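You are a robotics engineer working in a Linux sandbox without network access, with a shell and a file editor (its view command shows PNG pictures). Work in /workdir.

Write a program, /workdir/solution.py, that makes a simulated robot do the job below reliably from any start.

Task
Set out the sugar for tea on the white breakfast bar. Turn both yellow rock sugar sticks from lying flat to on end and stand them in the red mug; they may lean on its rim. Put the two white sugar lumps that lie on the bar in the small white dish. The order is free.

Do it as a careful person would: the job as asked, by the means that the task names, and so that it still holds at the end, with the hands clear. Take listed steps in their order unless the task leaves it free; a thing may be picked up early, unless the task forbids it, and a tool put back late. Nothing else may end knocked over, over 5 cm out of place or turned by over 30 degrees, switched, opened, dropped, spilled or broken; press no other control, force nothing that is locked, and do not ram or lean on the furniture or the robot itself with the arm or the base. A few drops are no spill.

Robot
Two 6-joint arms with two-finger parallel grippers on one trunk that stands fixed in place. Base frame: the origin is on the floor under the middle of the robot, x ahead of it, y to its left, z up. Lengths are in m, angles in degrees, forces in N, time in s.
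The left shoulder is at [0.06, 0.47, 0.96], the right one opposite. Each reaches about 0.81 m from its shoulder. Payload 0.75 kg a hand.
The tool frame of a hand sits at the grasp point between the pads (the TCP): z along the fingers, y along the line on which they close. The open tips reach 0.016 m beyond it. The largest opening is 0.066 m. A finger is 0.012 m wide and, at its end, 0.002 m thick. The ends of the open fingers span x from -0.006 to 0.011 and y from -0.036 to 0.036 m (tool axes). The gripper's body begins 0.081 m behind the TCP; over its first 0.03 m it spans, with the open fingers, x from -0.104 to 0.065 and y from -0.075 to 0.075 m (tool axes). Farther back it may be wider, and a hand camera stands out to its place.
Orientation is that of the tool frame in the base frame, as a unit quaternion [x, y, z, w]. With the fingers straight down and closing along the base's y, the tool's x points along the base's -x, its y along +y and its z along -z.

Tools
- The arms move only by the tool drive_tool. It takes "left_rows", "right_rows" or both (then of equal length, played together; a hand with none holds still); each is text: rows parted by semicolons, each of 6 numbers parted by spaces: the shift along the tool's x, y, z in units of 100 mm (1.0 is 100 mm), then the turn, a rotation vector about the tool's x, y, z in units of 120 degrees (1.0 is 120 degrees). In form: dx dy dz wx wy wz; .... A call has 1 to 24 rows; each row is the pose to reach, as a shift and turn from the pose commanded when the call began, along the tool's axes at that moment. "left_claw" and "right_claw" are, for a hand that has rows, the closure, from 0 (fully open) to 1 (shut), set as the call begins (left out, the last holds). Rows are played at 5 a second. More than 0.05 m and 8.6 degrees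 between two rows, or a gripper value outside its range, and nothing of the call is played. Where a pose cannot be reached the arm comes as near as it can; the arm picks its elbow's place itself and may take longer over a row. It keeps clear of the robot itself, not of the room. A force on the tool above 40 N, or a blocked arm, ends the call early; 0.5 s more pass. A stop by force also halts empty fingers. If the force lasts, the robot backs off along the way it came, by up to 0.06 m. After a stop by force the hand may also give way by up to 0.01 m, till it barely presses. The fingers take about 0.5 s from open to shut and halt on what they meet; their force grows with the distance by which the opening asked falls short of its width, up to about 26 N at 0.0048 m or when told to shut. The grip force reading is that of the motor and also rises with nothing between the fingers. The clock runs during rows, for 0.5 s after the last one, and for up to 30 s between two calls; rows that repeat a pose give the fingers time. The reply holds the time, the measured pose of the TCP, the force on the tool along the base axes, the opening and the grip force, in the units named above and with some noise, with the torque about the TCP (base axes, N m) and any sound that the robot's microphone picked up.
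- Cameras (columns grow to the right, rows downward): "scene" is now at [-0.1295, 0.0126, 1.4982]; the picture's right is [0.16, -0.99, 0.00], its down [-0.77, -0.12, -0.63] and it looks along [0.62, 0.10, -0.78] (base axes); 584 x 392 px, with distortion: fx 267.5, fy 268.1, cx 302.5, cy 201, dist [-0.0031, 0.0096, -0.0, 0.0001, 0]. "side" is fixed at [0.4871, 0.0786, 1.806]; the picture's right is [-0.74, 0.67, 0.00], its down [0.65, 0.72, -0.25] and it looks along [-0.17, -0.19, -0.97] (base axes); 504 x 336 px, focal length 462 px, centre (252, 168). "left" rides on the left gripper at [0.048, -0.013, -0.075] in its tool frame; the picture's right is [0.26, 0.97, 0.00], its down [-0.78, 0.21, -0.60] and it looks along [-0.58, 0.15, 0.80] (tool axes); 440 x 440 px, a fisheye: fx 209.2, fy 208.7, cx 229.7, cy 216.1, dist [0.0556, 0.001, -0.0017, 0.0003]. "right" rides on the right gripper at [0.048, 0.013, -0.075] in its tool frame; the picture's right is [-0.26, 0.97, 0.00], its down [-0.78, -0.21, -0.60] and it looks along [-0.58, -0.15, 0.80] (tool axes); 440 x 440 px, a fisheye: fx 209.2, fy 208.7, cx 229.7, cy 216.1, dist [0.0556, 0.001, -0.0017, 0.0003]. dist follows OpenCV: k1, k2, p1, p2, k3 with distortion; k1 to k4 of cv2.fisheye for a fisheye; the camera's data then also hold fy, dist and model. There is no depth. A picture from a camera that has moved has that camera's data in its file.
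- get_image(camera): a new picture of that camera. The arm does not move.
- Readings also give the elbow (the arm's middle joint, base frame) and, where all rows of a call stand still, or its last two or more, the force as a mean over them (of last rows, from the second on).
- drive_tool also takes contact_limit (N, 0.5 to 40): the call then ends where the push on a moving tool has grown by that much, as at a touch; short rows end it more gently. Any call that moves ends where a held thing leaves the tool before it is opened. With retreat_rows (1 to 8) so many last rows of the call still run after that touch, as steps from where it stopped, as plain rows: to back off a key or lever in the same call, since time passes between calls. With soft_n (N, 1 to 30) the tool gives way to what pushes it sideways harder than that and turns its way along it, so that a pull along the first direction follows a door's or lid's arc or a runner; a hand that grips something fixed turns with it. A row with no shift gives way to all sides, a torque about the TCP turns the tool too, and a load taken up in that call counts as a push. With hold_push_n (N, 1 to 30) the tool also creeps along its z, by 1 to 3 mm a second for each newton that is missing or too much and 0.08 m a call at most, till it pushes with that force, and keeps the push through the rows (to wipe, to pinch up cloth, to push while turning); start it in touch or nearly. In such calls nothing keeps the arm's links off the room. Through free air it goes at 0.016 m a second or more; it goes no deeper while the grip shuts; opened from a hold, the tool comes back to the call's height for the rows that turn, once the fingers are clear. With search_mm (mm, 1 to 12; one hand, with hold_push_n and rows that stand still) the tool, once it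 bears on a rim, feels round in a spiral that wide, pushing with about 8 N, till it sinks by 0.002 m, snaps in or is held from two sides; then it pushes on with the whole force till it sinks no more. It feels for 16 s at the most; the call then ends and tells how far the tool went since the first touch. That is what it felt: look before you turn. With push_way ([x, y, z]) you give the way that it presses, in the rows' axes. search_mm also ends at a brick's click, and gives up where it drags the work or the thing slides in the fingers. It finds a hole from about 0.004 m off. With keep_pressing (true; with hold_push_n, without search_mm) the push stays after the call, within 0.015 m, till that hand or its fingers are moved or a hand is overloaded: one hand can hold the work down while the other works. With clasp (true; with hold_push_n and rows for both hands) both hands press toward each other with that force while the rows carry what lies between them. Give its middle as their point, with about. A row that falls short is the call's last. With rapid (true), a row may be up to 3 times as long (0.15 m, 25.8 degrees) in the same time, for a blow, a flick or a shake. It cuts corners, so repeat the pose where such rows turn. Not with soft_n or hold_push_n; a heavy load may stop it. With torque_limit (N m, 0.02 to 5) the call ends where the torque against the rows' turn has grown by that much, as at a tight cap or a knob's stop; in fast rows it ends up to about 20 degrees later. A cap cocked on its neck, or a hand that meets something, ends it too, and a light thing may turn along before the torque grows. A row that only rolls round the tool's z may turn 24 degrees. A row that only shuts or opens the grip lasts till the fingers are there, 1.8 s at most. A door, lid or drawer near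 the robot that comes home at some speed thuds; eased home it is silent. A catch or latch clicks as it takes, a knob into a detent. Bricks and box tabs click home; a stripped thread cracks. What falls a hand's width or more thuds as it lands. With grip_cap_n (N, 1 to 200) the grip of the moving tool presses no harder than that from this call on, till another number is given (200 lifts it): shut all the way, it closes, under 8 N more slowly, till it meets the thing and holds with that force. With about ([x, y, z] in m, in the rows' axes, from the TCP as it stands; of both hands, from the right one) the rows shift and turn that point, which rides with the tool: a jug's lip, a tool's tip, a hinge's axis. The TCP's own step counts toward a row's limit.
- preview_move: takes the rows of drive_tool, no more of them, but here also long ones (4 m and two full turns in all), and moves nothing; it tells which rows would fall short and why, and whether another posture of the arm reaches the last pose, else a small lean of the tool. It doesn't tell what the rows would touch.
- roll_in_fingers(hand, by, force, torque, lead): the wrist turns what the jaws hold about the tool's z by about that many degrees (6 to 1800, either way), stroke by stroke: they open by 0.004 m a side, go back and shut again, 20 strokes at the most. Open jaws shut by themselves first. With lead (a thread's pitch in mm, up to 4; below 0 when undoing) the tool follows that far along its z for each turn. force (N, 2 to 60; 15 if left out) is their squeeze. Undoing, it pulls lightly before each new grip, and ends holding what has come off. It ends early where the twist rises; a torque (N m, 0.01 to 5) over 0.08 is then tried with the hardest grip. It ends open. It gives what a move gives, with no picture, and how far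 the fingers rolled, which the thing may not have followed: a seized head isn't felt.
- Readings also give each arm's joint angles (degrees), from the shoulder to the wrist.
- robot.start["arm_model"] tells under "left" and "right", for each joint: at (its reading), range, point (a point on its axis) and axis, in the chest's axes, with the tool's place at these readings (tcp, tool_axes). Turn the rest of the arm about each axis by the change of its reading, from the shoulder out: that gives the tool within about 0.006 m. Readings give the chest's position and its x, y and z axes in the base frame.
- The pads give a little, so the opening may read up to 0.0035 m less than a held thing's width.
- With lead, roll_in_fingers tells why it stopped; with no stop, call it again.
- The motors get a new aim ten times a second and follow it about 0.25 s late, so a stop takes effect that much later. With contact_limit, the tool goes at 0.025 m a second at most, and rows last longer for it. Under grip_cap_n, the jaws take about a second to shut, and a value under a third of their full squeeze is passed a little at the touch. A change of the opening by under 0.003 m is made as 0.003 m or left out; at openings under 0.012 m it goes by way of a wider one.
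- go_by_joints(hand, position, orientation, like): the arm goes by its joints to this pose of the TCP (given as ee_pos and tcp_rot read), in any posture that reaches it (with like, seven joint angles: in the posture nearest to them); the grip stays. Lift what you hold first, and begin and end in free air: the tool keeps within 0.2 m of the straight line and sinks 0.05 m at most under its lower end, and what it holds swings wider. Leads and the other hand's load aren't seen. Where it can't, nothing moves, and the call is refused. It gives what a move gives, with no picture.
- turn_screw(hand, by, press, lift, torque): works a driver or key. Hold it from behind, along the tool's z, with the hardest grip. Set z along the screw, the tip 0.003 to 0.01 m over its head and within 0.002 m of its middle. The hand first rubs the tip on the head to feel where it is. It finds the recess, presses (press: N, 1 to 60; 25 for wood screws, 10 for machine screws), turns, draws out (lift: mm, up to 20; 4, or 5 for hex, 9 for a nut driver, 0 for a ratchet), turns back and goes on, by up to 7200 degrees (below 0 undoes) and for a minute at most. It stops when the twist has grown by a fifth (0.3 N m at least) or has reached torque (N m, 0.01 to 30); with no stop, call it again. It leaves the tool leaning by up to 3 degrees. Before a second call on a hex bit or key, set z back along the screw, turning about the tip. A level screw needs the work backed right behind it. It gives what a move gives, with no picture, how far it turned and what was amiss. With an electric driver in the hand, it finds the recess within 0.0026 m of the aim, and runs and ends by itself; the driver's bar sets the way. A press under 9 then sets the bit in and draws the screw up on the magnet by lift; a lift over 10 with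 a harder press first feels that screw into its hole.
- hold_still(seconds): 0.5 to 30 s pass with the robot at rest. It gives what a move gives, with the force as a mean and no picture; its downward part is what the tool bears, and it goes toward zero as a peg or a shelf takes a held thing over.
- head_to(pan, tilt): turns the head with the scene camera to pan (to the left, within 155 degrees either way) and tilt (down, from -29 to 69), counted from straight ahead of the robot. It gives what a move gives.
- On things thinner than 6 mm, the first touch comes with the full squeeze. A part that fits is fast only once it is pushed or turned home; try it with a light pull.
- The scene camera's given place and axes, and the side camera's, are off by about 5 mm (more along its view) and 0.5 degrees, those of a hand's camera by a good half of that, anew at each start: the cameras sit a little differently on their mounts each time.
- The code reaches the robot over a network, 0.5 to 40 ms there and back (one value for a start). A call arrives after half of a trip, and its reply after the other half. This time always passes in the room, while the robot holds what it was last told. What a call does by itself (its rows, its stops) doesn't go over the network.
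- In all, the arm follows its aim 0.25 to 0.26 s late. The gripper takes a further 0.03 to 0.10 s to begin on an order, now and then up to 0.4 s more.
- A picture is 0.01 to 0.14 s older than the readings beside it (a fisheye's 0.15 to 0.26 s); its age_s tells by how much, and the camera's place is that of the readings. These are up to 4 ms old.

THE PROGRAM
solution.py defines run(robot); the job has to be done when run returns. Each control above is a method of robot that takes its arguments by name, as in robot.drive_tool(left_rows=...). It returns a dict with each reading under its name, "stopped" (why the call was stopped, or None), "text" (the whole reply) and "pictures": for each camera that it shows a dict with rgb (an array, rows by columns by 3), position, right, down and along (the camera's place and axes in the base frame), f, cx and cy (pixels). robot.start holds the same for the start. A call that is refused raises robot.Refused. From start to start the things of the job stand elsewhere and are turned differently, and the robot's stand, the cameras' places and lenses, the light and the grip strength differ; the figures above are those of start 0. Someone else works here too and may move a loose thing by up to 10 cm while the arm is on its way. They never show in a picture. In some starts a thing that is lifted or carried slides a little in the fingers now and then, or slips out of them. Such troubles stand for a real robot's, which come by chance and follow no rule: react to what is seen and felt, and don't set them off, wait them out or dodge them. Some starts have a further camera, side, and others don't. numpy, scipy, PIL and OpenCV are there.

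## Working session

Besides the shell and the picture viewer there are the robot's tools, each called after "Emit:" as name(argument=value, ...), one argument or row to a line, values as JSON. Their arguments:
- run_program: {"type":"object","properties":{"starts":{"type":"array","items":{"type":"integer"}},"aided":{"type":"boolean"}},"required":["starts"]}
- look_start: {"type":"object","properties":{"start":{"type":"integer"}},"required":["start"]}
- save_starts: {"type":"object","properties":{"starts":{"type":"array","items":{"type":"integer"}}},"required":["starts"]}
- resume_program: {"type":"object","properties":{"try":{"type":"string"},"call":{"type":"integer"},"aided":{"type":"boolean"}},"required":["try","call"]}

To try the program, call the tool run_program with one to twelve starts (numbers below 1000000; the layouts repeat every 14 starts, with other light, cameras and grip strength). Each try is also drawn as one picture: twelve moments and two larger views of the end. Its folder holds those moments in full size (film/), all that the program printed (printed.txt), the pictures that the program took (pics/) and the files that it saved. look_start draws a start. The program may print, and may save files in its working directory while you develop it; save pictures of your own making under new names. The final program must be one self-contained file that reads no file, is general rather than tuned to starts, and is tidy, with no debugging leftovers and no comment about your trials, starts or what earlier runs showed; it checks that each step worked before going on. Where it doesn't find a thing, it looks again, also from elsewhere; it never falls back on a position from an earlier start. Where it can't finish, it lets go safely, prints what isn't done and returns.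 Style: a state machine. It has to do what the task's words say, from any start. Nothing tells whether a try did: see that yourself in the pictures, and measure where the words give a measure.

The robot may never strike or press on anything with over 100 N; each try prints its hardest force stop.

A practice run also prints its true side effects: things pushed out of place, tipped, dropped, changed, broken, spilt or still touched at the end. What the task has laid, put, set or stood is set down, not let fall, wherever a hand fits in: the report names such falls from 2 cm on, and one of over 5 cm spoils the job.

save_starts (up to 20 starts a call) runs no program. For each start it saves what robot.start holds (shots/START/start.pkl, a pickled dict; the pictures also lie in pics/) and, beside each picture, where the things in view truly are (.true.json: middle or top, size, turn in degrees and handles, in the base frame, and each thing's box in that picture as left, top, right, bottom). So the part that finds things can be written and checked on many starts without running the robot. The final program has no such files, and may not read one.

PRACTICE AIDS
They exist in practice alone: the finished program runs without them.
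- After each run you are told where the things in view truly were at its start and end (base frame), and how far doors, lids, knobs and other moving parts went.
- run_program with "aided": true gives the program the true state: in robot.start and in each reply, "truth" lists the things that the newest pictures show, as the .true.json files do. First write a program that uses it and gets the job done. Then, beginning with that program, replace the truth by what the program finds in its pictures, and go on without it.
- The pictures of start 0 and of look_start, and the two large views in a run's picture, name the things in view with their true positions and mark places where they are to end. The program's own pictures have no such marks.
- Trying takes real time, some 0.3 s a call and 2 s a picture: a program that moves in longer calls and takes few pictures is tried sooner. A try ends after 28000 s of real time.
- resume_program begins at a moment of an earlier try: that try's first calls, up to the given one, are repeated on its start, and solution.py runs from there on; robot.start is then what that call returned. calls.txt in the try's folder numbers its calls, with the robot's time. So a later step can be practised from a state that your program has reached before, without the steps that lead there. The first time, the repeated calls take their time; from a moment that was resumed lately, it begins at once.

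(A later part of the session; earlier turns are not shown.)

View /tmp/m1.png

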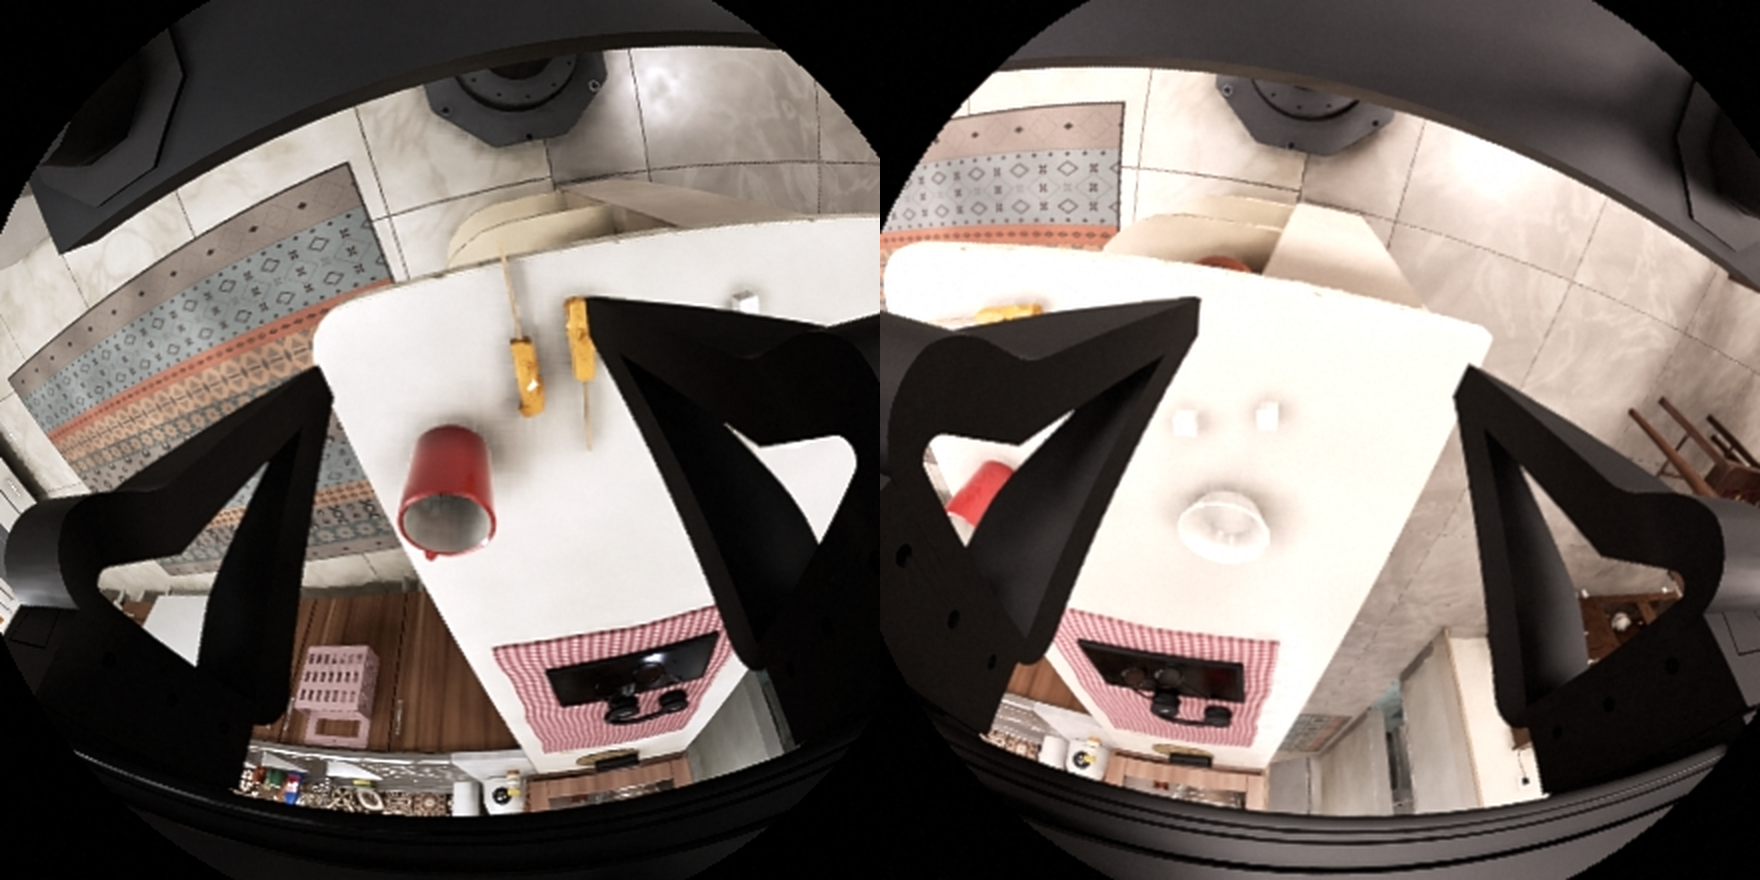

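View /tmp/m2.png

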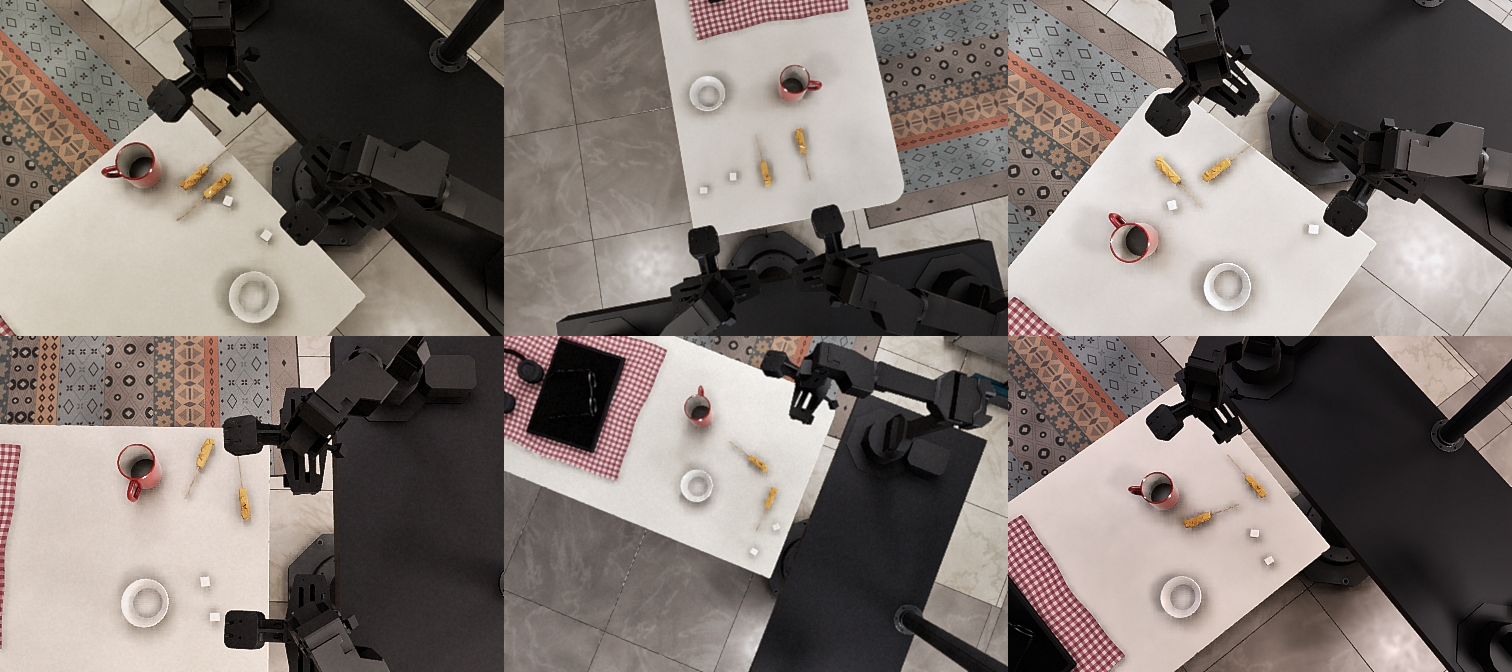

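```bash
mkdir -p /workdir/dev; cd /workdir; cat > dev/cam.py <<'E'
import numpy as np
from scipy.spatial.transform import Rotation as Rot
from scipy.optimize import least_squares
def camR(p):
    M=np.array([p['right'],p['down'],p['along']],float).T
    u,_,vt=np.linalg.svd(M); return u@vt
def proj_c(p,X):
    X=np.atleast_2d(X); fx=p['f']; fy=p.get('fy',fx)
    if p.get('model')=='fisheye':
        r=np.hypot(X[:,0],X[:,1]); th=np.arctan2(r,X[:,2]); k=p['dist']; t2=th*th
        td=th*(1+t2*(k[0]+t2*(k[1]+t2*(k[2]+t2*k[3])))); s=td/np.maximum(r,1e-12)
        return np.c_[fx*X[:,0]*s+p['cx'],fy*X[:,1]*s+p['cy']]
    x=X[:,0]/X[:,2]; y=X[:,1]/X[:,2]
    if 'dist' in p:
        k1,k2,p1,p2,k3=p['dist']; r2=x*x+y*y; f=1+r2*(k1+r2*(k2+r2*k3))
        x,y=x*f+2*p1*x*y+p2*(r2+2*x*x), y*f+p1*(r2+2*y*y)+2*p2*x*y
    return np.c_[fx*x+p['cx'],fy*y+p['cy']]
def proj(p,X,R=None,t=None):
    R=camR(p) if R is None else R; t=np.array(p['position']) if t is None else t
    return proj_c(p,(np.atleast_2d(X)-t)@R)
def corners(t):
    s=np.array(t['size'])/2; c=np.array([[a,b,d] for a in(-1,1) for b in(-1,1) for d in(-1,1)])*s
    return Rot.from_euler('z',t['yaw'],degrees=True).apply(c)+t['centre']
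E
cat > /tmp/c.py <<'E'
import sys; sys.path.insert(0,'dev')
from cam import *
import pickle, json
np.set_printoptions(precision=1,suppress=True,linewidth=200)
for i in (0,1):
  s=pickle.load(open(f'shots/{i}/start.pkl','rb'))
  for c in ('scene','side','right','left'):
    p=s['pictures'][c]
    for t in json.load(open(f'shots/{i}/pics/000_{c}.true.json'))['things']:
        if 'box' not in t: continue
        uv=proj(p,corners(t)); print(i,c,t['name'],t['box'],np.r_[uv.min(0),uv.max(0)]-t['box'])
E
python3 /tmp/c.py
```

```text
0 scene rock sugar stick [388, 182, 396, 222] [-1.3  0.7  0.   2.2]
0 scene rock sugar stick [373, 170, 380, 206] [-1.4 -1.  -1.4  1.2]
0 scene sugar lump [360, 189, 367, 197] [-2.1 -0.  -0.4  1.3]
0 scene ground walnut dish [296, 151, 326, 174] [-7.1 -3.2  4.4  9.4]
0 scene sugar lump [325, 187, 331, 195] [-0.8  0.8  0.1  1.1]
0 scene mug [405, 151, 440, 189] [-6.1 -8.4  6.6  4.9]
0 side rock sugar stick [179, 143, 234, 191] [ 2.3 -4.8  4.6 -0.9]
0 side rock sugar stick [176, 173, 232, 221] [-1.  -2.3  2.3  2.1]
0 side sugar lump [223, 196, 233, 208] [ 0.8 -2.1  2.2 -1.1]
0 side ground walnut dish [229, 271, 279, 323] [-1.4 -3.2  4.   2.2]
0 side sugar lump [260, 229, 273, 242] [ 1.1 -1.4  1.6 -0.1]
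0 side mug [101, 142, 162, 188] [-6.6 -5.3  6.   7.4]
0 right rock sugar stick [248, 120, 272, 209] [-8.2 -1.5 -2.2 -1. ]
0 right rock sugar stick [281, 147, 298, 226] [-2.8 -0.4 -0.3  0.7]
0 right ground walnut dish [388, 220, 406, 224] [-24.4 -57.3  21.7   2.8]
0 right sugar lump [365, 144, 380, 157] [-4.1 -1.2 -3.6  3.1]
0 right mug [198, 212, 248, 281] [-5.3 -5.9  4.7 10.5]
0 left rock sugar stick [61, 118, 83, 171] [10.1 -4.2  7.9 25.2]
0 left rock sugar stick [87, 155, 101, 166] [10.1 -6.3 12.7 57.8]
0 left ground walnut dish [181, 228, 235, 270] [ -1.8 -23.1  17.9  -1. ]
0 left sugar lump [171, 182, 184, 198] [ 9.4 -6.8  9.7 -6.9]
0 left mug [18, 236, 44, 251] [ -3.3 -59.9  31.5   5.7]
1 scene rock sugar stick [368, 206, 373, 234] [-4.3 -2.6 -0.3  0.7]
1 scene rock sugar stick [337, 200, 343, 229] [-2.9 -0.6 -2.8  0.6]
1 scene sugar lump [289, 215, 296, 222] [-2.1  0.5 -2.3  0.8]
1 scene ground walnut dish [305, 168, 326, 185] [-5.  -0.3  0.   4.2]
1 scene sugar lump [313, 213, 319, 220] [-2.5  0.4 -2.2  1. ]
1 scene mug [361, 167, 383, 189] [-6.6 -1.9  7.   9.8]
1 side rock sugar stick [291, 128, 307, 181] [-0.2  1.2  2.7  1.5]
1 side rock sugar stick [251, 134, 268, 186] [-2.4  0.3  0.   1.4]
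1 side sugar lump [196, 187, 204, 194] [-0.2  1.4  0.1  0.8]
1 side ground walnut dish [186, 76, 221, 111] [-1.8 -0.1  2.1  5.2]
1 side sugar lump [226, 172, 233, 180] [-0.6  1.6 -0.   1.5]
1 side mug [275, 65, 319, 102] [-2.6  0.3  2.8  4.5]
1 right rock sugar stick [224, 214, 244, 267] [12.6 -2.2 18.   2.8]
1 right rock sugar stick [280, 204, 294, 258] [18.3 -1.5 21.   3.8]
1 right ground walnut dish [314, 268, 348, 296] [13.7 -4.2 24.9  4.5]
1 right mug [217, 280, 267, 324] [16.5  2.  19.   4.2]
1 left rock sugar stick [126, 225, 132, 254] [ -7.1 -27.2   5.6   4.5]
1 left sugar lump [209, 221, 222, 235] [ 1.5 -1.   2.2  0.2]
1 left ground walnut dish [153, 283, 189, 310] [ 1.8 -4.7  9.2  4.2]
1 left sugar lump [164, 220, 175, 234] [0.6 0.1 3.  1.8]
```

Emit:
save_starts(
  starts=[14,15,16,17,18,19,20,21,22,23,24,25,26,27],
)

```text
shots/14: start.pkl, pics/000_scene.true.json, pics/000_right.true.json, pics/000_left.true.json, pics/000_side.true.json
shots/15: start.pkl, pics/000_scene.true.json, pics/000_right.true.json, pics/000_left.true.json, pics/000_side.true.json
shots/16: start.pkl, pics/000_scene.true.json, pics/000_right.true.json, pics/000_left.true.json, pics/000_side.true.json
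shots/17: start.pkl, pics/000_scene.true.json, pics/000_right.true.json, pics/000_left.true.json, pics/000_side.true.json
shots/18: start.pkl, pics/000_scene.true.json, pics/000_right.true.json, pics/000_left.true.json, pics/000_side.true.json
shots/19: start.pkl, pics/000_scene.true.json, pics/000_right.true.json, pics/000_left.true.json, pics/000_side.true.json
shots/20: start.pkl, pics/000_scene.true.json, pics/000_right.true.json, pics/000_left.true.json, pics/000_side.true.json
shots/21: start.pkl, pics/000_scene.true.json, pics/000_right.true.json, pics/000_left.true.json, pics/000_side.true.json
shots/22: start.pkl, pics/000_scene.true.json, pics/000_right.true.json, pics/000_left.true.json, pics/000_side.true.json
shots/23: start.pkl, pics/000_scene.true.json, pics/000_right.true.json, pics/000_left.true.json, pics/000_side.true.json
shots/24: start.pkl, pics/000_scene.true.json, pics/000_right.true.json, pics/000_left.true.json, pics/000_side.true.json
shots/25: start.pkl, pics/000_scene.true.json, pics/000_right.true.json, pics/000_left.true.json, pics/000_side.true.json
shots/26: start.pkl, pics/000_scene.true.json, pics/000_right.true.json, pics/000_left.true.json, pics/000_side.true.json
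shots/27: start.pkl, pics/000_scene.true.json, pics/000_right.true.json, pics/000_left.true.json, pics/000_side.true.json
```

```bash
cd /workdir; cat > /tmp/a.py <<'E'
import pickle, json, glob, numpy as np
for i in list(range(14,28)):
    s=pickle.load(open(f'shots/{i}/start.pkl','rb'))
    seen=[]
    for f in glob.glob(f'shots/{i}/pics/*.true.json'):
        for t in json.load(open(f))['things']:
            t.pop('box',None)
            if t not in seen and 'centre' in t: seen.append(t)
    print(i,s['right_ee_pos'],s['head pan, tilt'],s['pictures']['scene']['f'],s['pictures']['left']['f'],[(t['name'][:4],t['centre'][:2]) for t in sorted(seen,key=lambda t:t['name'])][:3])
E
python3 /tmp/a.py
cat > solution.py <<'E'
import pickle, time
import numpy as np
def run(robot):
    print([a for a in dir(robot) if not a.startswith('_')])
    t=time.time()
    r=robot.drive_tool(right_rows="0 0 0.2 0 0 0; 0 0 0.4 0 0 0")
    print(time.time()-t, r['text'], {k:type(v).__name__ for k,v in r.items()}, list(r.get('pictures',{})))
    t=time.time()
    r=robot.get_image(camera='right')
    print(time.time()-t, r['text'], list(r), list(r.get('pictures',{})))
    print(r.get('truth'))
    t=time.time()
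    r=robot.preview_move(right_rows="-3 0 0.2 0 0 0; -5 0 0.4 0 0 0")
    print(time.time()-t, r)
    t=time.time()
    r=robot.head_to(pan=-5,tilt=45)
    print(time.time()-t, r['text'], list(r.get('pictures',{})))
    t=time.time()
    r=robot.hold_still(seconds=1)
    print(time.time()-t, r['text'], list(r.get('pictures',{})))
    t=time.time()
    r=robot.go_by_joints(hand='left',position=[0.3,0.45,1.15],orientation=[0,1,0,0])
    print(time.time()-t, r['text'], list(r.get('pictures',{})))
    print(robot.drive_tool.__doc__)
E
```

```text
14 [0.2857, -0.2096, 1.1139] [1.3, 53.3] 304.0 209.2 [('grou', [0.491, 0.091]), ('mug', [0.504, -0.248]), ('rock', [0.384, -0.16])]
15 [0.328, -0.7193, 1.0983] [-5.6, 45.5] 303.0 209.2 [('grou', [0.697, 0.087]), ('rock', [0.497, -0.132]), ('rock', [0.504, -0.022])]
16 [0.2856, -0.2097, 1.1139] [-22.6, 53.9] 233.7 209.2 [('grou', [0.583, 0.048]), ('mug', [0.619, -0.164]), ('rock', [0.484, -0.156])]
17 [0.3111, -0.1695, 1.1125] [4.1, 46.9] 267.6 209.2 [('grou', [0.573, 0.048]), ('mug', [0.598, -0.201]), ('rock', [0.483, -0.229])]
18 [0.3897, -0.401, 1.1131] [-1.7, 52.1] 273.2 209.2 [('grou', [0.526, -0.133]), ('mug', [0.601, -0.349]), ('rock', [0.423, -0.271])]
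19 [0.3643, -0.3028, 1.1133] [-19.1, 42.2] 223.6 209.2 [('grou', [0.575, -0.084]), ('mug', [0.484, -0.317]), ('rock', [0.406, -0.197])]
20 [0.3327, -0.2543, 1.1132] [2.6, 42.2] 258.9 209.2 [('grou', [0.47, -0.004]), ('mug', [0.509, -0.322]), ('rock', [0.354, -0.272])]
21 [0.2951, -0.1959, 1.1131] [-2.1, 53.0] 245.7 209.2 [('grou', [0.529, 0.016]), ('mug', [0.508, -0.279]), ('rock', [0.449, -0.174])]
22 [0.3137, -0.2773, 1.1355] [-19.1, 46.9] 236.0 209.2 [('grou', [0.499, -0.025]), ('mug', [0.464, -0.355]), ('rock', [0.416, -0.25])]
23 [0.3059, -0.7408, 1.0997] [4.5, 51.8] 234.6 209.2 [('grou', [0.55, 0.101]), ('rock', [0.512, -0.275]), ('rock', [0.458, -0.18])]
24 [0.3137, -0.1646, 1.1131] [4.2, 47.4] 285.4 209.2 [('grou', [0.615, -0.063]), ('mug', [0.502, -0.245]), ('rock', [0.439, -0.16])]
25 [0.2716, -0.2282, 1.1595] [4.1, 32.9] 224.6 209.2 [('grou', [0.415, 0.104]), ('mug', [0.582, -0.345]), ('rock', [0.396, -0.281])]
26 [0.2738, -0.0958, 1.1117] [15.2, 38.3] 303.7 209.2 [('grou', [0.587, 0.127]), ('mug', [0.647, -0.028]), ('rock', [0.444, -0.046])]
27 [0.3106, -0.1716, 1.1127] [-2.2, 37.5] 281.4 209.2 [('grou', [0.486, 0.098]), ('mug', [0.557, -0.285]), ('rock', [0.416, -0.23])]
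```

Emit:
run_program(
  starts=[0],
  aided=true,
)

```text
start 0: the program ran to its end; ended at 6 s after 6 calls; force stops 0; side effects: none; picture: runs/003_start0/film.png
truly, at the start (base frame, m): rock sugar stick middle [0.384, -0.16, 0.903], turned -90.0 degrees; mug top [0.488, -0.239, 0.901], turned -29.0 degrees; rock sugar stick middle [0.436, -0.116, 0.903], turned 89.0 degrees; sugar lump middle [0.405, -0.078, 0.902], turned 27.0 degrees; ground walnut dish middle [0.491, 0.091, 0.911], turned 144.0 degrees; sugar lump middle [0.395, 0.023, 0.902], turned 10.0 degrees; mug middle [0.504, -0.248, 0.938], turned -29.0 degrees
truly, at the end (base frame, m): rock sugar stick middle [0.384, -0.16, 0.903], turned -90.0 degrees; mug top [0.488, -0.239, 0.901], turned -29.0 degrees; rock sugar stick middle [0.436, -0.116, 0.903], turned 89.0 degrees; sugar lump middle [0.405, -0.078, 0.902], turned 27.0 degrees; ground walnut dish middle [0.491, 0.091, 0.911], turned 144.0 degrees; sugar lump middle [0.395, 0.023, 0.902], turned 10.0 degrees; mug middle [0.504, -0.248, 0.938], turned -29.0 degrees
aw': -29.0, 'tilt': 0, 'foot_top_z': [0.895, 0.98], 'handles': [[0.546, -0.272, 0.943]]}], 'pictures': {}}
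3.4618325233459473 time: 2.2
left_ee_pos: [0.2841, 0.0592, 1.1104]
left_tcp_rot: [0.002, 1.0, 0.005, -0.003]
left_contact_force: [7.7, -12.4, 9.4]
left_wrist_torque: [0.31, 0.19, -0.04]
left_grip_width: 0.066
left_finger_force: 0.0
left_joint angles: [61.4, 27.8, 0.0, 40.2, 0.1, 112.8, 61.2]
left_elbow: [0.1521, 0.3011, 1.1979]
right_ee_pos: [0.308, -0.1768, 1.0658]
right_tcp_rot: [0.0, 1.0, -0.013, -0.009]
right_contact_force: [11.5, 14.3, 6.7]
right_wrist_torque: [-0.34, 0.19, -0.02]
right_grip_width: 0.066
right_finger_force: 0.1
right_joint angles: [49.9, 6.0, 0.0, 81.5, -0.2, 94.3, 49.8]
right_elbow: [0.118, -0.4008, 1.252]
chest position: [-0.0001, -0.0, 0.96]
chest axes: [[1.0, 0.0, 0.0], [0.0, 1.0, 0.0], [0.0, 0.0, 1.0]]
head pan, tilt: [-5.0, 45.0] []
3.1251657009124756 time: 3.7
left_ee_pos: [0.2841, 0.0592, 1.1102]
left_tcp_rot: [0.002, 1.0, 0.005, -0.003]
left_contact_force: [6.0, -11.5, 7.1]
left_mean force: [6.51, -11.8, 8.8]
left_wrist_torque: [0.31, 0.19, 0.01]
left_grip_width: 0.066
left_finger_force: 0.1
left_joint angles: [61.4, 27.7, 0.0, 40.3, 0.1, 112.8, 61.2]
left_elbow: [0.1521, 0.3011, 1.1979]
right_ee_pos: [0.3079, -0.1769, 1.0658]
right_tcp_rot: [0.0, 1.0, -0.012, -0.009]
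right_contact_force: [10.3, 13.0, 4.4]
right_mean force: [11.02, 13.15, 6.07]
right_wrist_torque: [-0.32, 0.16, -0.01]
right_grip_width: 0.066
right_finger_force: 0.0
right_joint angles: [49.9, 5.9, 0.0, 81.6, -0.2, 94.2, 49.8]
right_elbow: [0.118, -0.4008, 1.252]
chest position: [-0.0001, -0.0, 0.96]
chest axes: [[1.0, 0.0, 0.0], [0.0, 1.0, 0.0], [0.0, 0.0, 1.0]]
head pan, tilt: [-5.0, 45.0] []
4.692270040512085 time: 5.5
left_ee_pos: [0.3039, 0.449, 1.1446]
left_tcp_rot: [0.0, 1.0, 0.003, -0.015]
left_contact_force: [10.5, -1.7, 10.4]
left_wrist_torque: [0.07, 0.4, 0.05]
left_grip_width: 0.066
left_finger_force: 0.1
left_joint angles: [5.0, -18.4, 0.0, 92.7, -0.1, 107.4, 4.9]
left_elbow: [0.022, 0.473, 1.2629]
right_ee_pos: [0.3078, -0.1771, 1.0658]
right_tcp_rot: [0.0, 1.0, -0.012, -0.009]
right_contact_force: [9.1, 11.0, 5.1]
right_wrist_torque: [-0.29, 0.14, -0.02]
right_grip_width: 0.066
right_finger_force: 0.0
right_joint angles: [49.9, 5.9, 0.0, 81.6, -0.2, 94.2, 49.8]
right_elbow: [0.118, -0.4008, 1.252]
chest position: [-0.0001, -0.0, 0.96]
chest axes: [[1.0, 0.0001, 0.0], [-0.0001, 1.0, 0.0], [0.0, 0.0, 1.0]]
head pan, tilt: [-5.0, 45.0] []
None
```

```bash
cd /workdir; ls -R runs/003_start0 | head -40; cat runs/003_start0/calls.txt; cut -c1-900 runs/003_start0/printed.txt | head -48
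```

```text
runs/003_start0:
calls.txt
film
film.png
pics
printed.txt
solution.py

runs/003_start0/film:
00_0s.png
01_0s.png
02_0s.png
03_6s.png
04_6s.png
05_6s.png
06_6s.png
07_6s.png
08_6s.png
09_6s.png
10_6s.png
11_6s.png

runs/003_start0/pics:
000_left.json
000_left.png
000_right.json
000_right.png
000_scene.json
000_scene.png
000_side.json
000_side.png
002_right.json
002_right.png
1 1.0 s drive_tool
2 1.0 s get_image
3 1.0 s preview_move
4 2.2 s head_to
5 3.7 s hold_still
6 5.5 s go_by_joints
['Refused', 'start']
2.8413894176483154 time: 1.0
left_ee_pos: [0.2841, 0.0592, 1.1105]
left_tcp_rot: [0.002, 1.0, 0.005, -0.003]
left_contact_force: [7.7, -14.4, 10.1]
left_wrist_torque: [0.42, 0.2, -0.03]
left_grip_width: 0.066
left_finger_force: 0.1
left_joint angles: [61.4, 27.8, 0.0, 40.2, 0.1, 112.8, 61.2]
left_elbow: [0.1521, 0.3011, 1.1979]
right_ee_pos: [0.3082, -0.1767, 1.067]
right_tcp_rot: [0.0, 1.0, -0.013, -0.009]
right_contact_force: [10.8, 13.9, 6.8]
right_wrist_torque: [-0.29, 0.17, -0.01]
right_grip_width: 0.066
right_finger_force: 0.1
right_joint angles: [49.9, 6.0, 0.0, 81.2, -0.2, 94.5, 49.8]
right_elbow: [0.118, -0.4008, 1.252]
right joints allow a turn about the tool's z of: [120.0, -220.0]
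chest position: [-0.0001, -0.0, 0.96]
chest axes: [[1.0, 0.0, 0.0], [0.0, 1.0, 0.0], [0.0, 0.0, 1.0]]
head pan, tilt: [9.3, 50.9] {'stopped': 'NoneType', 'text': 'str', 'time': 'float', 'left_ee_pos': 'list', 'left_tcp_rot': 'list', 'left_contact_force': 'list', 'left_wrist_torque': 'list', 'left_grip_width': 'float', 'left_finger_force': 'float', 'left_joint angles': 'list', 'left_elbow': 'list', 'right_ee_pos': 'list', 'right_tcp_rot': 'list', 'right_contact_force': 'list', 'right_wrist_torque': 'list', 'right_grip_width': 'float', 'right_finger_force': 'float', 'right_joint angles': 'list', 'right_elbow': 'list', "right joints allow a turn about the tool's z of": 'list', 'chest position': 'list', 'chest axes': 'list', 'head pan, tilt': 'list', 'truth': 'list', 'pictures': 'dict'} []
1.0395622253417969 taken ['stopped', 'text', 'taken', 'truth', 'pictures'] ['right']
[{'name': 'rock sugar stick', 'centre': [0.384, -0.16, 0.903], 'size': [0.016, 0.138, 0.016], 'yaw': -90.0, 'tilt': 0, 'foot_top_z': [0.895, 0.911]}, {'name': 'mug', 'top': [0.488, -0.239, 0.901], 'size': [0.047, 0.047], 'yaw': -29.0}, {'name': 'rock sugar stick', 'centre': [0.436, -0.116, 0.903], 'size': [0.016, 0.138, 0.016], 'yaw': 89.0, 'tilt': 0, 'foot_top_z': [0.895, 0.911]}, {'name': 'sugar lump', 'centre': [0.405, -0.078, 0.902], 'size': [0.019, 0.016, 0.015], 'yaw': 27.0, 'tilt': 0, 'foot_top_z': [0.895, 0.91]}, {'name': 'ground walnut dish', 'centre': [0.491, 0.091, 0.911], 'size': [0.092, 0.092, 0.031], 'yaw': 144.0, 'tilt': 0, 'foot_top_z': [0.895, 0.926]}, {'name': 'sugar lump', 'centre': [0.395, 0.023, 0.902], 'size': [0.019, 0.018, 0.015], 'yaw': 10.0, 'tilt': 0, 'foot_top_z': [0.895, 0.91]}, {'name': 'mug', 'centre': [0.504, -0.248, 0.938], 'size': [0.111, 0.072, 0.085], 
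0.4627411365509033 {'stopped': None, 'text': 'right hand would fall short: row 1, 2 (row 1: the arm is stretched; short by 0.11 m and 0.0 degrees; no clear posture reaches the last pose from here)', 'right hand would fall short': 'row 1, 2 (row 1: the arm is stretched; short by 0.11 m and 0.0 degrees; no clear posture reaches the last pose from here)', 'truth': [{'name': 'rock sugar stick', 'centre': [0.384, -0.16, 0.903], 'size': [0.016, 0.138, 0.016], 'yaw': -90.0, 'tilt': 0, 'foot_top_z': [0.895, 0.911]}, {'name': 'mug', 'top': [0.488, -0.239, 0.901], 'size': [0.047, 0.047], 'yaw': -29.0}, {'name': 'rock sugar stick', 'centre': [0.436, -0.116, 0.903], 'size': [0.016, 0.138, 0.016], 'yaw': 89.0, 'tilt': 0, 'foot_top_z': [0.895, 0.911]}, {'name': 'sugar lump', 'centre': [0.405, -0.078, 0.902], 'size': [0.019, 0.016, 0.015], 'yaw': 27.0, 'tilt': 0, 'foot_top_z': [0.895, 0.91]}, {'name': 
3.4618325233459473 time: 2.2
left_ee_pos: [0.2841, 0.0592, 1.1104]
left_tcp_rot: [0.002, 1.0, 0.005, -0.003]
left_contact_force: [7.7, -12.4, 9.4]
left_wrist_torque: [0.31, 0.19, -0.04]
left_grip_width: 0.066
left_finger_force: 0.0
left_joint angles: [61.4, 27.8, 0.0, 40.2, 0.1, 112.8, 61.2]
left_elbow: [0.1521, 0.3011, 1.1979]
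right_ee_pos: [0.308, -0.1768, 1.0658]
right_tcp_rot: [0.0, 1.0, -0.013, -0.009]
right_contact_force: [11.5, 14.3, 6.7]
right_wrist_torque: [-0.34, 0.19, -0.02]
right_grip_width: 0.066
right_finger_force: 0.1
right_joint angles: [49.9, 6.0, 0.0, 81.5, -0.2, 94.3, 49.8]
right_elbow: [0.118, -0.4008, 1.252]
chest position: [-0.0001, -0.0, 0.96]
chest axes: [[1.0, 0.0, 0.0], [0.0, 1.0, 0.0], [0.0, 0.0, 1.0]]
head pan, tilt: [-5.0, 45.0] []
3.1251657009124756 time: 3.7
left_ee_pos: [0.2841, 0.0592, 1.1102]
left_tcp_rot: [0.002, 1.0, 0.005, -0.003]
```

View /workdir/runs/003_start0/film.png

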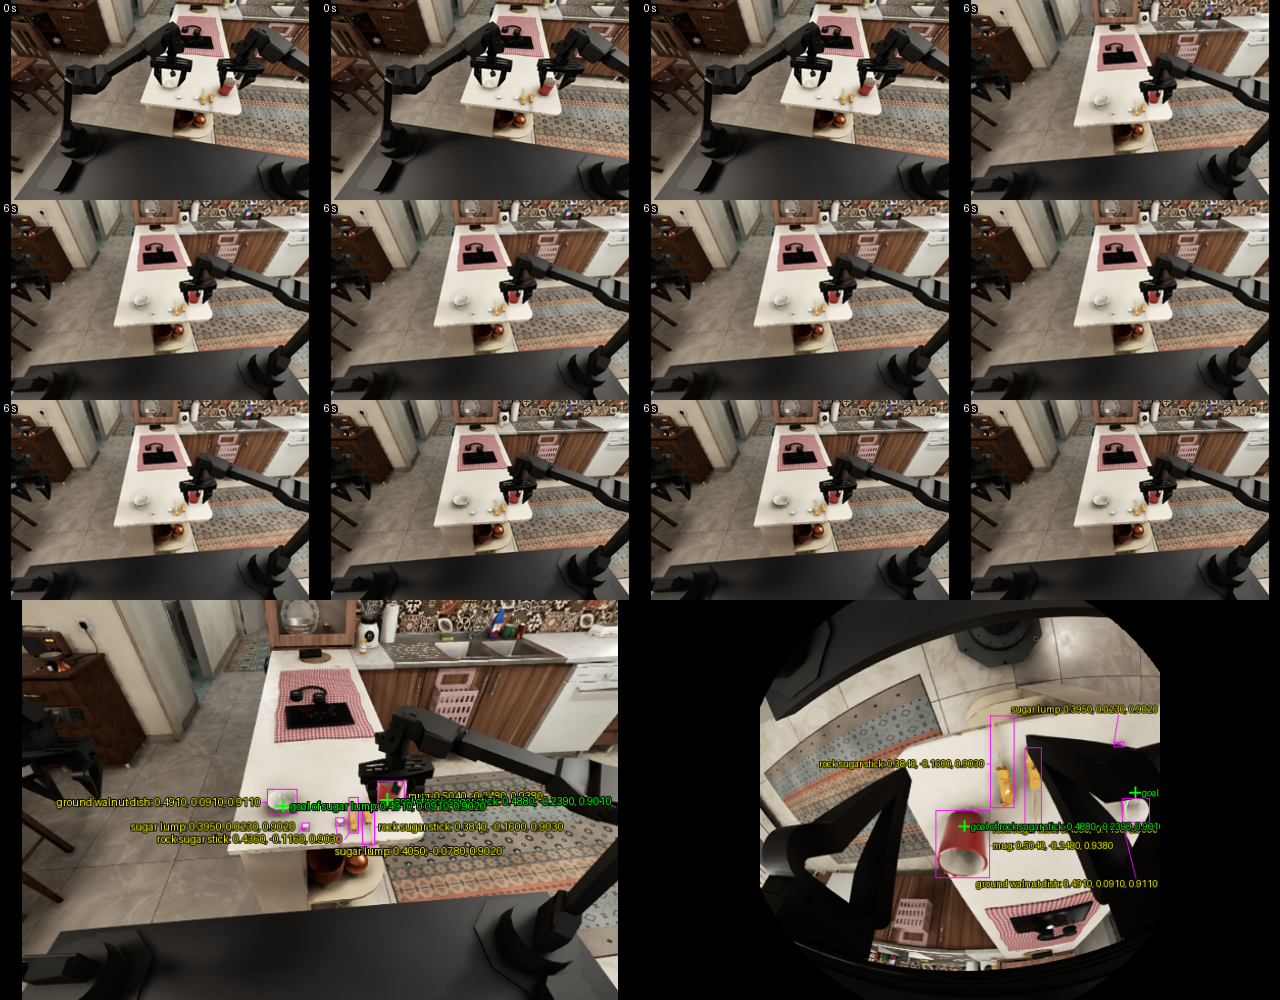

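```bash
cd /workdir; cat > dev/base.py <<'E'
import pickle, time
import numpy as np
from scipy.spatial.transform import Rotation as Rot
np.set_printoptions(precision=4,suppress=True,linewidth=200)
def rz(a):
    c,s=np.cos(a),np.sin(a); return np.array([[c,-s,0],[s,c,0],[0,0,1.]])
def ry(a):
    c,s=np.cos(a),np.sin(a); return np.array([[c,0,s],[0,1,0],[-s,0,c]])
def rx(a):
    c,s=np.cos(a),np.sin(a); return np.array([[1,0,0],[0,c,-s],[0,s,c]])
D=np.pi/180
L1,L2,L3,OFF=0.3059,0.300,0.200,11.31*D
SG={'left':-1,'right':1}
def shoulder(h): return np.array([0.06,-0.47*SG[h],0.96])
def fk(h,q):
    s=SG[h]; B=rz(s*q[0])
    e=shoulder(h)+B@ry(q[1]+OFF)@[0,0,L1]; F=B@ry(q[1]+q[2]); w=e+F[:,2]*L2
    R=F@rz(s*q[3])@ry(q[4])@rz(s*q[5]); return w+R[:,2]*L3,R
def ik(h,p,R,flip=False):
    s=SG[h]; w=p-R[:,2]*L3-shoulder(h); az=np.arctan2(w[1],w[0]); r=np.hypot(w[0],w[1]); d=np.hypot(r,w[2])
    c=(d*d-L1*L1-L2*L2)/(2*L1*L2)
    if abs(c)>1: return None
    b=np.arccos(c); a=np.arctan2(r,w[2])-np.arctan2(L2*np.sin(b),L1+L2*np.cos(b))
    M=(rz(az)@ry(a+b)).T@R; k=-1 if flip else 1
    return np.array([s*az,a-OFF,b+OFF,s*np.arctan2(k*M[1,2],k*M[0,2]),k*np.arccos(np.clip(M[2,2],-1,1)),s*np.arctan2(k*M[2,1],-k*M[2,0])])
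def qof(r,h): return np.delete(np.array(r[h+'_joint angles']),2)*D
def pose(r,h): return np.array(r[h+'_ee_pos']),Rot.from_quat(r[h+'_tcp_rot']).as_matrix()
def down(yaw,tilt=0,az=None):
    """yaw: heading of -x tool; tilt: fingers lean toward az"""
    az=yaw if az is None else az
    return rz(az*D)@ry(-tilt*D)@rz((yaw-az)*D)@ry(np.pi)
class Bot:
    def __init__(s,robot):
        s.r=robot; s.last=robot.start; s.cmd={h:pose(robot.start,h) for h in SG}; s.log=[('start',dict(robot.start),dict(s.cmd))]
    def call(s,name,**k):
        r=getattr(s.r,name)(**k)
        if 'time' in r: s.last=r
        if r.get('stopped'): print('STOPPED',name,r['stopped'])
        return r
    def move(s,h,p,R,claw=None,step=0.04,ang=8,hold=1,**k):
        p=np.array(p,float)
        p0,R0=s.cmd[h]; rv=Rot.from_matrix(R0.T@R).as_rotvec()
        n=int(max(1,np.ceil(np.linalg.norm(p-p0)/step),np.ceil(np.linalg.norm(rv)/D/ang)))
        P=[(p0+(p-p0)*t,R0@Rot.from_rotvec(rv*t).as_matrix()) for t in np.arange(1,n+1)/n]+[(p,R)]*hold
        return s.path(h,P,claw,**k)
    def path(s,h,P,claw=None,**k):
        for i in range(0,len(P),24):
            p0,R0=s.cmd[h]
            rows=';'.join(' '.join('%.5f'%v for v in np.r_[R0.T@(p-p0)*10,Rot.from_matrix(R0.T@R).as_rotvec()/D/120]) for p,R in P[i:i+24])
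            a={h+'_rows':rows,**k}
            if claw is not None: a[h+'_claw']=claw
            r=s.call('drive_tool',**a); old=s.cmd[h]; s.cmd[h]=P[i:i+24][-1]
            s.log.append(('move',r,h,old,P[i:i+24]))
            if 'short' in r['text']: print([l for l in r['text'].split('\n') if 'short' in l])
        return r
    def joints(s,h,q1,claw=None,hold=1):
        q0=ik(h,*s.cmd[h]); T=[fk(h,q0+(q1-q0)*t) for t in np.linspace(0,1,201)]
        n=1
        while True:
            P=[fk(h,q0+(q1-q0)*t) for t in np.arange(0,n+1)/n]
            if all(np.linalg.norm(a[0]-b[0])<0.045 and Rot.from_matrix(a[1].T@b[1]).magnitude()<8.2*D for a,b in zip(P,P[1:])): break
            n+=1
        return s.path(h,P[1:]+P[-1:]*hold,claw)
    def go(s,h,p,R,**k):
        q=ik(h,np.array(p,float),R)
        if q is None or abs(q[5])>174*D or q[1]>69*D or q[4]>125*D: print('unreachable',p); return None
        return s.joints(h,q,**k)
    def pic(s,c):
        r=s.call('get_image',camera=c); s.log.append(('pic',c,r['pictures'][c],r.get('truth'),s.last)); return r
    def save(s): pickle.dump(s.log,open('log.pkl','wb'))
E
cat > dev/exp1.py <<'E'
def run(robot):
    b=Bot(robot)
    try:
        for h in SG: print(h,(fk(h,qof(robot.start,h))[0]-pose(robot.start,h)[0])*1000, (ik(h,*pose(robot.start,h))-qof(robot.start,h))/D)
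        b.go('left',[0.25,0.55,1.15],down(0))
        b.go('right',[0.25,-0.55,1.15],down(0))
        b.call('head_to',pan=-7,tilt=45); b.pic('scene')
        if 'side' in robot.start['pictures']: b.pic('side')
        T={t['name']:t for t in robot.start['truth'] if 'centre' in t}
        rng=np.random.default_rng(1)
        h='right'; n=0
        while n<26:
            p=np.array([rng.uniform(0.3,0.6),rng.uniform(-0.25,0.05),rng.uniform(1.04,1.12)])
            yaw=rng.uniform(-150,200); tilt=rng.uniform(-10,35)
            R=down(yaw,tilt,np.degrees(np.arctan2(p[1]+.47,p[0]-.06))+rng.uniform(-40,40))
            look=R@[-0.58,-0.15,0.8]; c=p+R@[0.048,0.013,-0.075]; hit=c+look*(0.895-c[2])/look[2]
            q=ik(h,p,R)
            if look[2]>-0.5 or np.linalg.norm(hit[:2]-[0.45,-0.08])>0.1 or q is None or abs(q[5])>170*D or q[2]<25*D: continue
            b.go(h,p,R,hold=3); b.pic(h); n+=1
    finally: b.save()
E
cat dev/base.py dev/exp1.py > solution.py
```

```text
(no output)
```

Emit:
run_program(
  starts=[0,13,10],
  aided=true,
)

```text
start 0: the program ran to its end; ended at 114 s after 62 calls; force stops 0; side effects: none; picture: runs/004_start0/film.png
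truly, at the start (base frame, m): rock sugar stick middle [0.384, -0.16, 0.903], turned -90.0 degrees; mug top [0.488, -0.239, 0.901], turned -29.0 degrees; rock sugar stick middle [0.436, -0.116, 0.903], turned 89.0 degrees; sugar lump middle [0.405, -0.078, 0.902], turned 27.0 degrees; ground walnut dish middle [0.491, 0.091, 0.911], turned 144.0 degrees; sugar lump middle [0.395, 0.023, 0.902], turned 10.0 degrees; mug middle [0.504, -0.248, 0.938], turned -29.0 degrees
truly, at the end (base frame, m): rock sugar stick middle [0.384, -0.16, 0.903], turned -90.0 degrees; mug top [0.488, -0.239, 0.901], turned -29.0 degrees; rock sugar stick middle [0.436, -0.116, 0.903], turned 89.0 degrees; sugar lump middle [0.405, -0.078, 0.902], turned 27.0 degrees; ground walnut dish middle [0.491, 0.091, 0.911], turned 144.0 degrees; sugar lump middle [0.395, 0.023, 0.902], turned 10.0 degrees; mug middle [0.504, -0.248, 0.938], turned -29.0 degrees
left [-0.0138 -0.6241 -0.589 ] [-0.0099 -0.1489  0.1303 -0.0716 -0.0138 -0.0282]
right [ 0.1     0.5281 -0.4074] [-0.0225 -0.1009  0.0524 -0.0333  0.0205  0.0705]

start 13: the program ran to its end; ended at 113 s after 62 calls; force stops 0; side effects: none; picture: runs/004_start13/film.png
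truly, at the start (base frame, m): rock sugar stick middle [0.416, -0.23, 0.903], turned -158.0 degrees; mug top [0.538, -0.287, 0.901], turned 5.0 degrees; rock sugar stick middle [0.438, -0.11, 0.903], turned 84.0 degrees; sugar lump middle [0.392, 0.104, 0.902], turned -128.0 degrees; ground walnut dish middle [0.486, 0.098, 0.911], turned -57.0 degrees; sugar lump middle [0.45, -0.007, 0.902], turned -59.0 degrees; mug middle [0.557, -0.285, 0.938], turned 5.0 degrees
truly, at the end (base frame, m): rock sugar stick middle [0.416, -0.23, 0.903], turned -158.0 degrees; mug top [0.538, -0.287, 0.901], turned 5.0 degrees; rock sugar stick middle [0.438, -0.11, 0.903], turned 84.0 degrees; sugar lump middle [0.392, 0.104, 0.902], turned -128.0 degrees; ground walnut dish middle [0.486, 0.098, 0.911], turned -57.0 degrees; sugar lump middle [0.45, -0.007, 0.902], turned -59.0 degrees; mug middle [0.557, -0.285, 0.938], turned 5.0 degrees
left [ 0.5922 -0.4152 -0.7883] [ 0.0508 -0.1612  0.1122 -0.0299  0.0172  0.0244]
right [ 0.1168  0.1989 -0.3642] [-0.0332 -0.0697  0.0153  0.0497  0.0007 -0.0383]

start 10: the program ran to its end; ended at 115 s after 62 calls; force stops 0; side effects: none; picture: runs/004_start10/film.png
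truly, at the start (base frame, m): rock sugar stick middle [0.439, -0.16, 0.903], turned -90.0 degrees; mug top [0.517, -0.256, 0.901], turned 145.0 degrees; rock sugar stick middle [0.455, -0.107, 0.903], turned 69.0 degrees; sugar lump middle [0.511, -0.048, 0.902], turned 71.0 degrees; ground walnut dish middle [0.615, -0.063, 0.911], turned 89.0 degrees; sugar lump middle [0.477, 0.134, 0.902], turned 8.0 degrees; mug middle [0.502, -0.245, 0.938], turned 145.0 degrees
truly, at the end (base frame, m): rock sugar stick middle [0.439, -0.16, 0.903], turned -90.0 degrees; mug top [0.517, -0.256, 0.901], turned 145.0 degrees; rock sugar stick middle [0.455, -0.107, 0.903], turned 69.0 degrees; sugar lump middle [0.511, -0.048, 0.902], turned 71.0 degrees; ground walnut dish middle [0.615, -0.063, 0.911], turned 89.0 degrees; sugar lump middle [0.477, 0.134, 0.902], turned 8.0 degrees; mug middle [0.502, -0.245, 0.938], turned 145.0 degrees
left [ 0.1696 -0.5077 -0.1797] [-0.0204 -0.1497  0.1912  0.0152 -0.0735 -0.0161]
right [0.0921 0.2123 0.1863] [ 0.0143  0.0101  0.0246 -0.0572  0.0482  0.0894]
```

```bash
cd /workdir; ls runs
```

```text
003_start0
004_start0
004_start10
004_start13
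```

```bash
cd /workdir; ls runs/004_start0; cat > dev/mont.py <<'E'
import sys, numpy as np
from PIL import Image, ImageDraw
def mont(ims,out,cols=4,labels=None,scale=1):
    ims=[Image.fromarray(i) if isinstance(i,np.ndarray) else i for i in ims]
    if scale!=1: ims=[i.resize((int(i.width*scale),int(i.height*scale)),Image.LANCZOS) for i in ims]
    w=max(i.width for i in ims); h=max(i.height for i in ims)
    W=Image.new('RGB',(w*min(cols,len(ims)),h*((len(ims)+cols-1)//cols)))
    for k,i in enumerate(ims):
        W.paste(i,((k%cols)*w,(k//cols)*h))
        if labels: ImageDraw.Draw(W).text(((k%cols)*w+2,(k//cols)*h+2),str(labels[k]),fill=(0,255,0))
    W.save(out)
if __name__=='__main__':
    mont([Image.open(f).convert('RGB') for f in sys.argv[3:]],'/tmp/m.png',int(sys.argv[1]),[f.split('/')[-1] for f in sys.argv[3:]],float(sys.argv[2]))
E
python3 dev/mont.py 4 1 $(ls runs/004_start0/pics/*right.png | sed -n 2,13p)
```

```text
calls.txt
film
film.png
log.pkl
pics
printed.txt
solution.py
```

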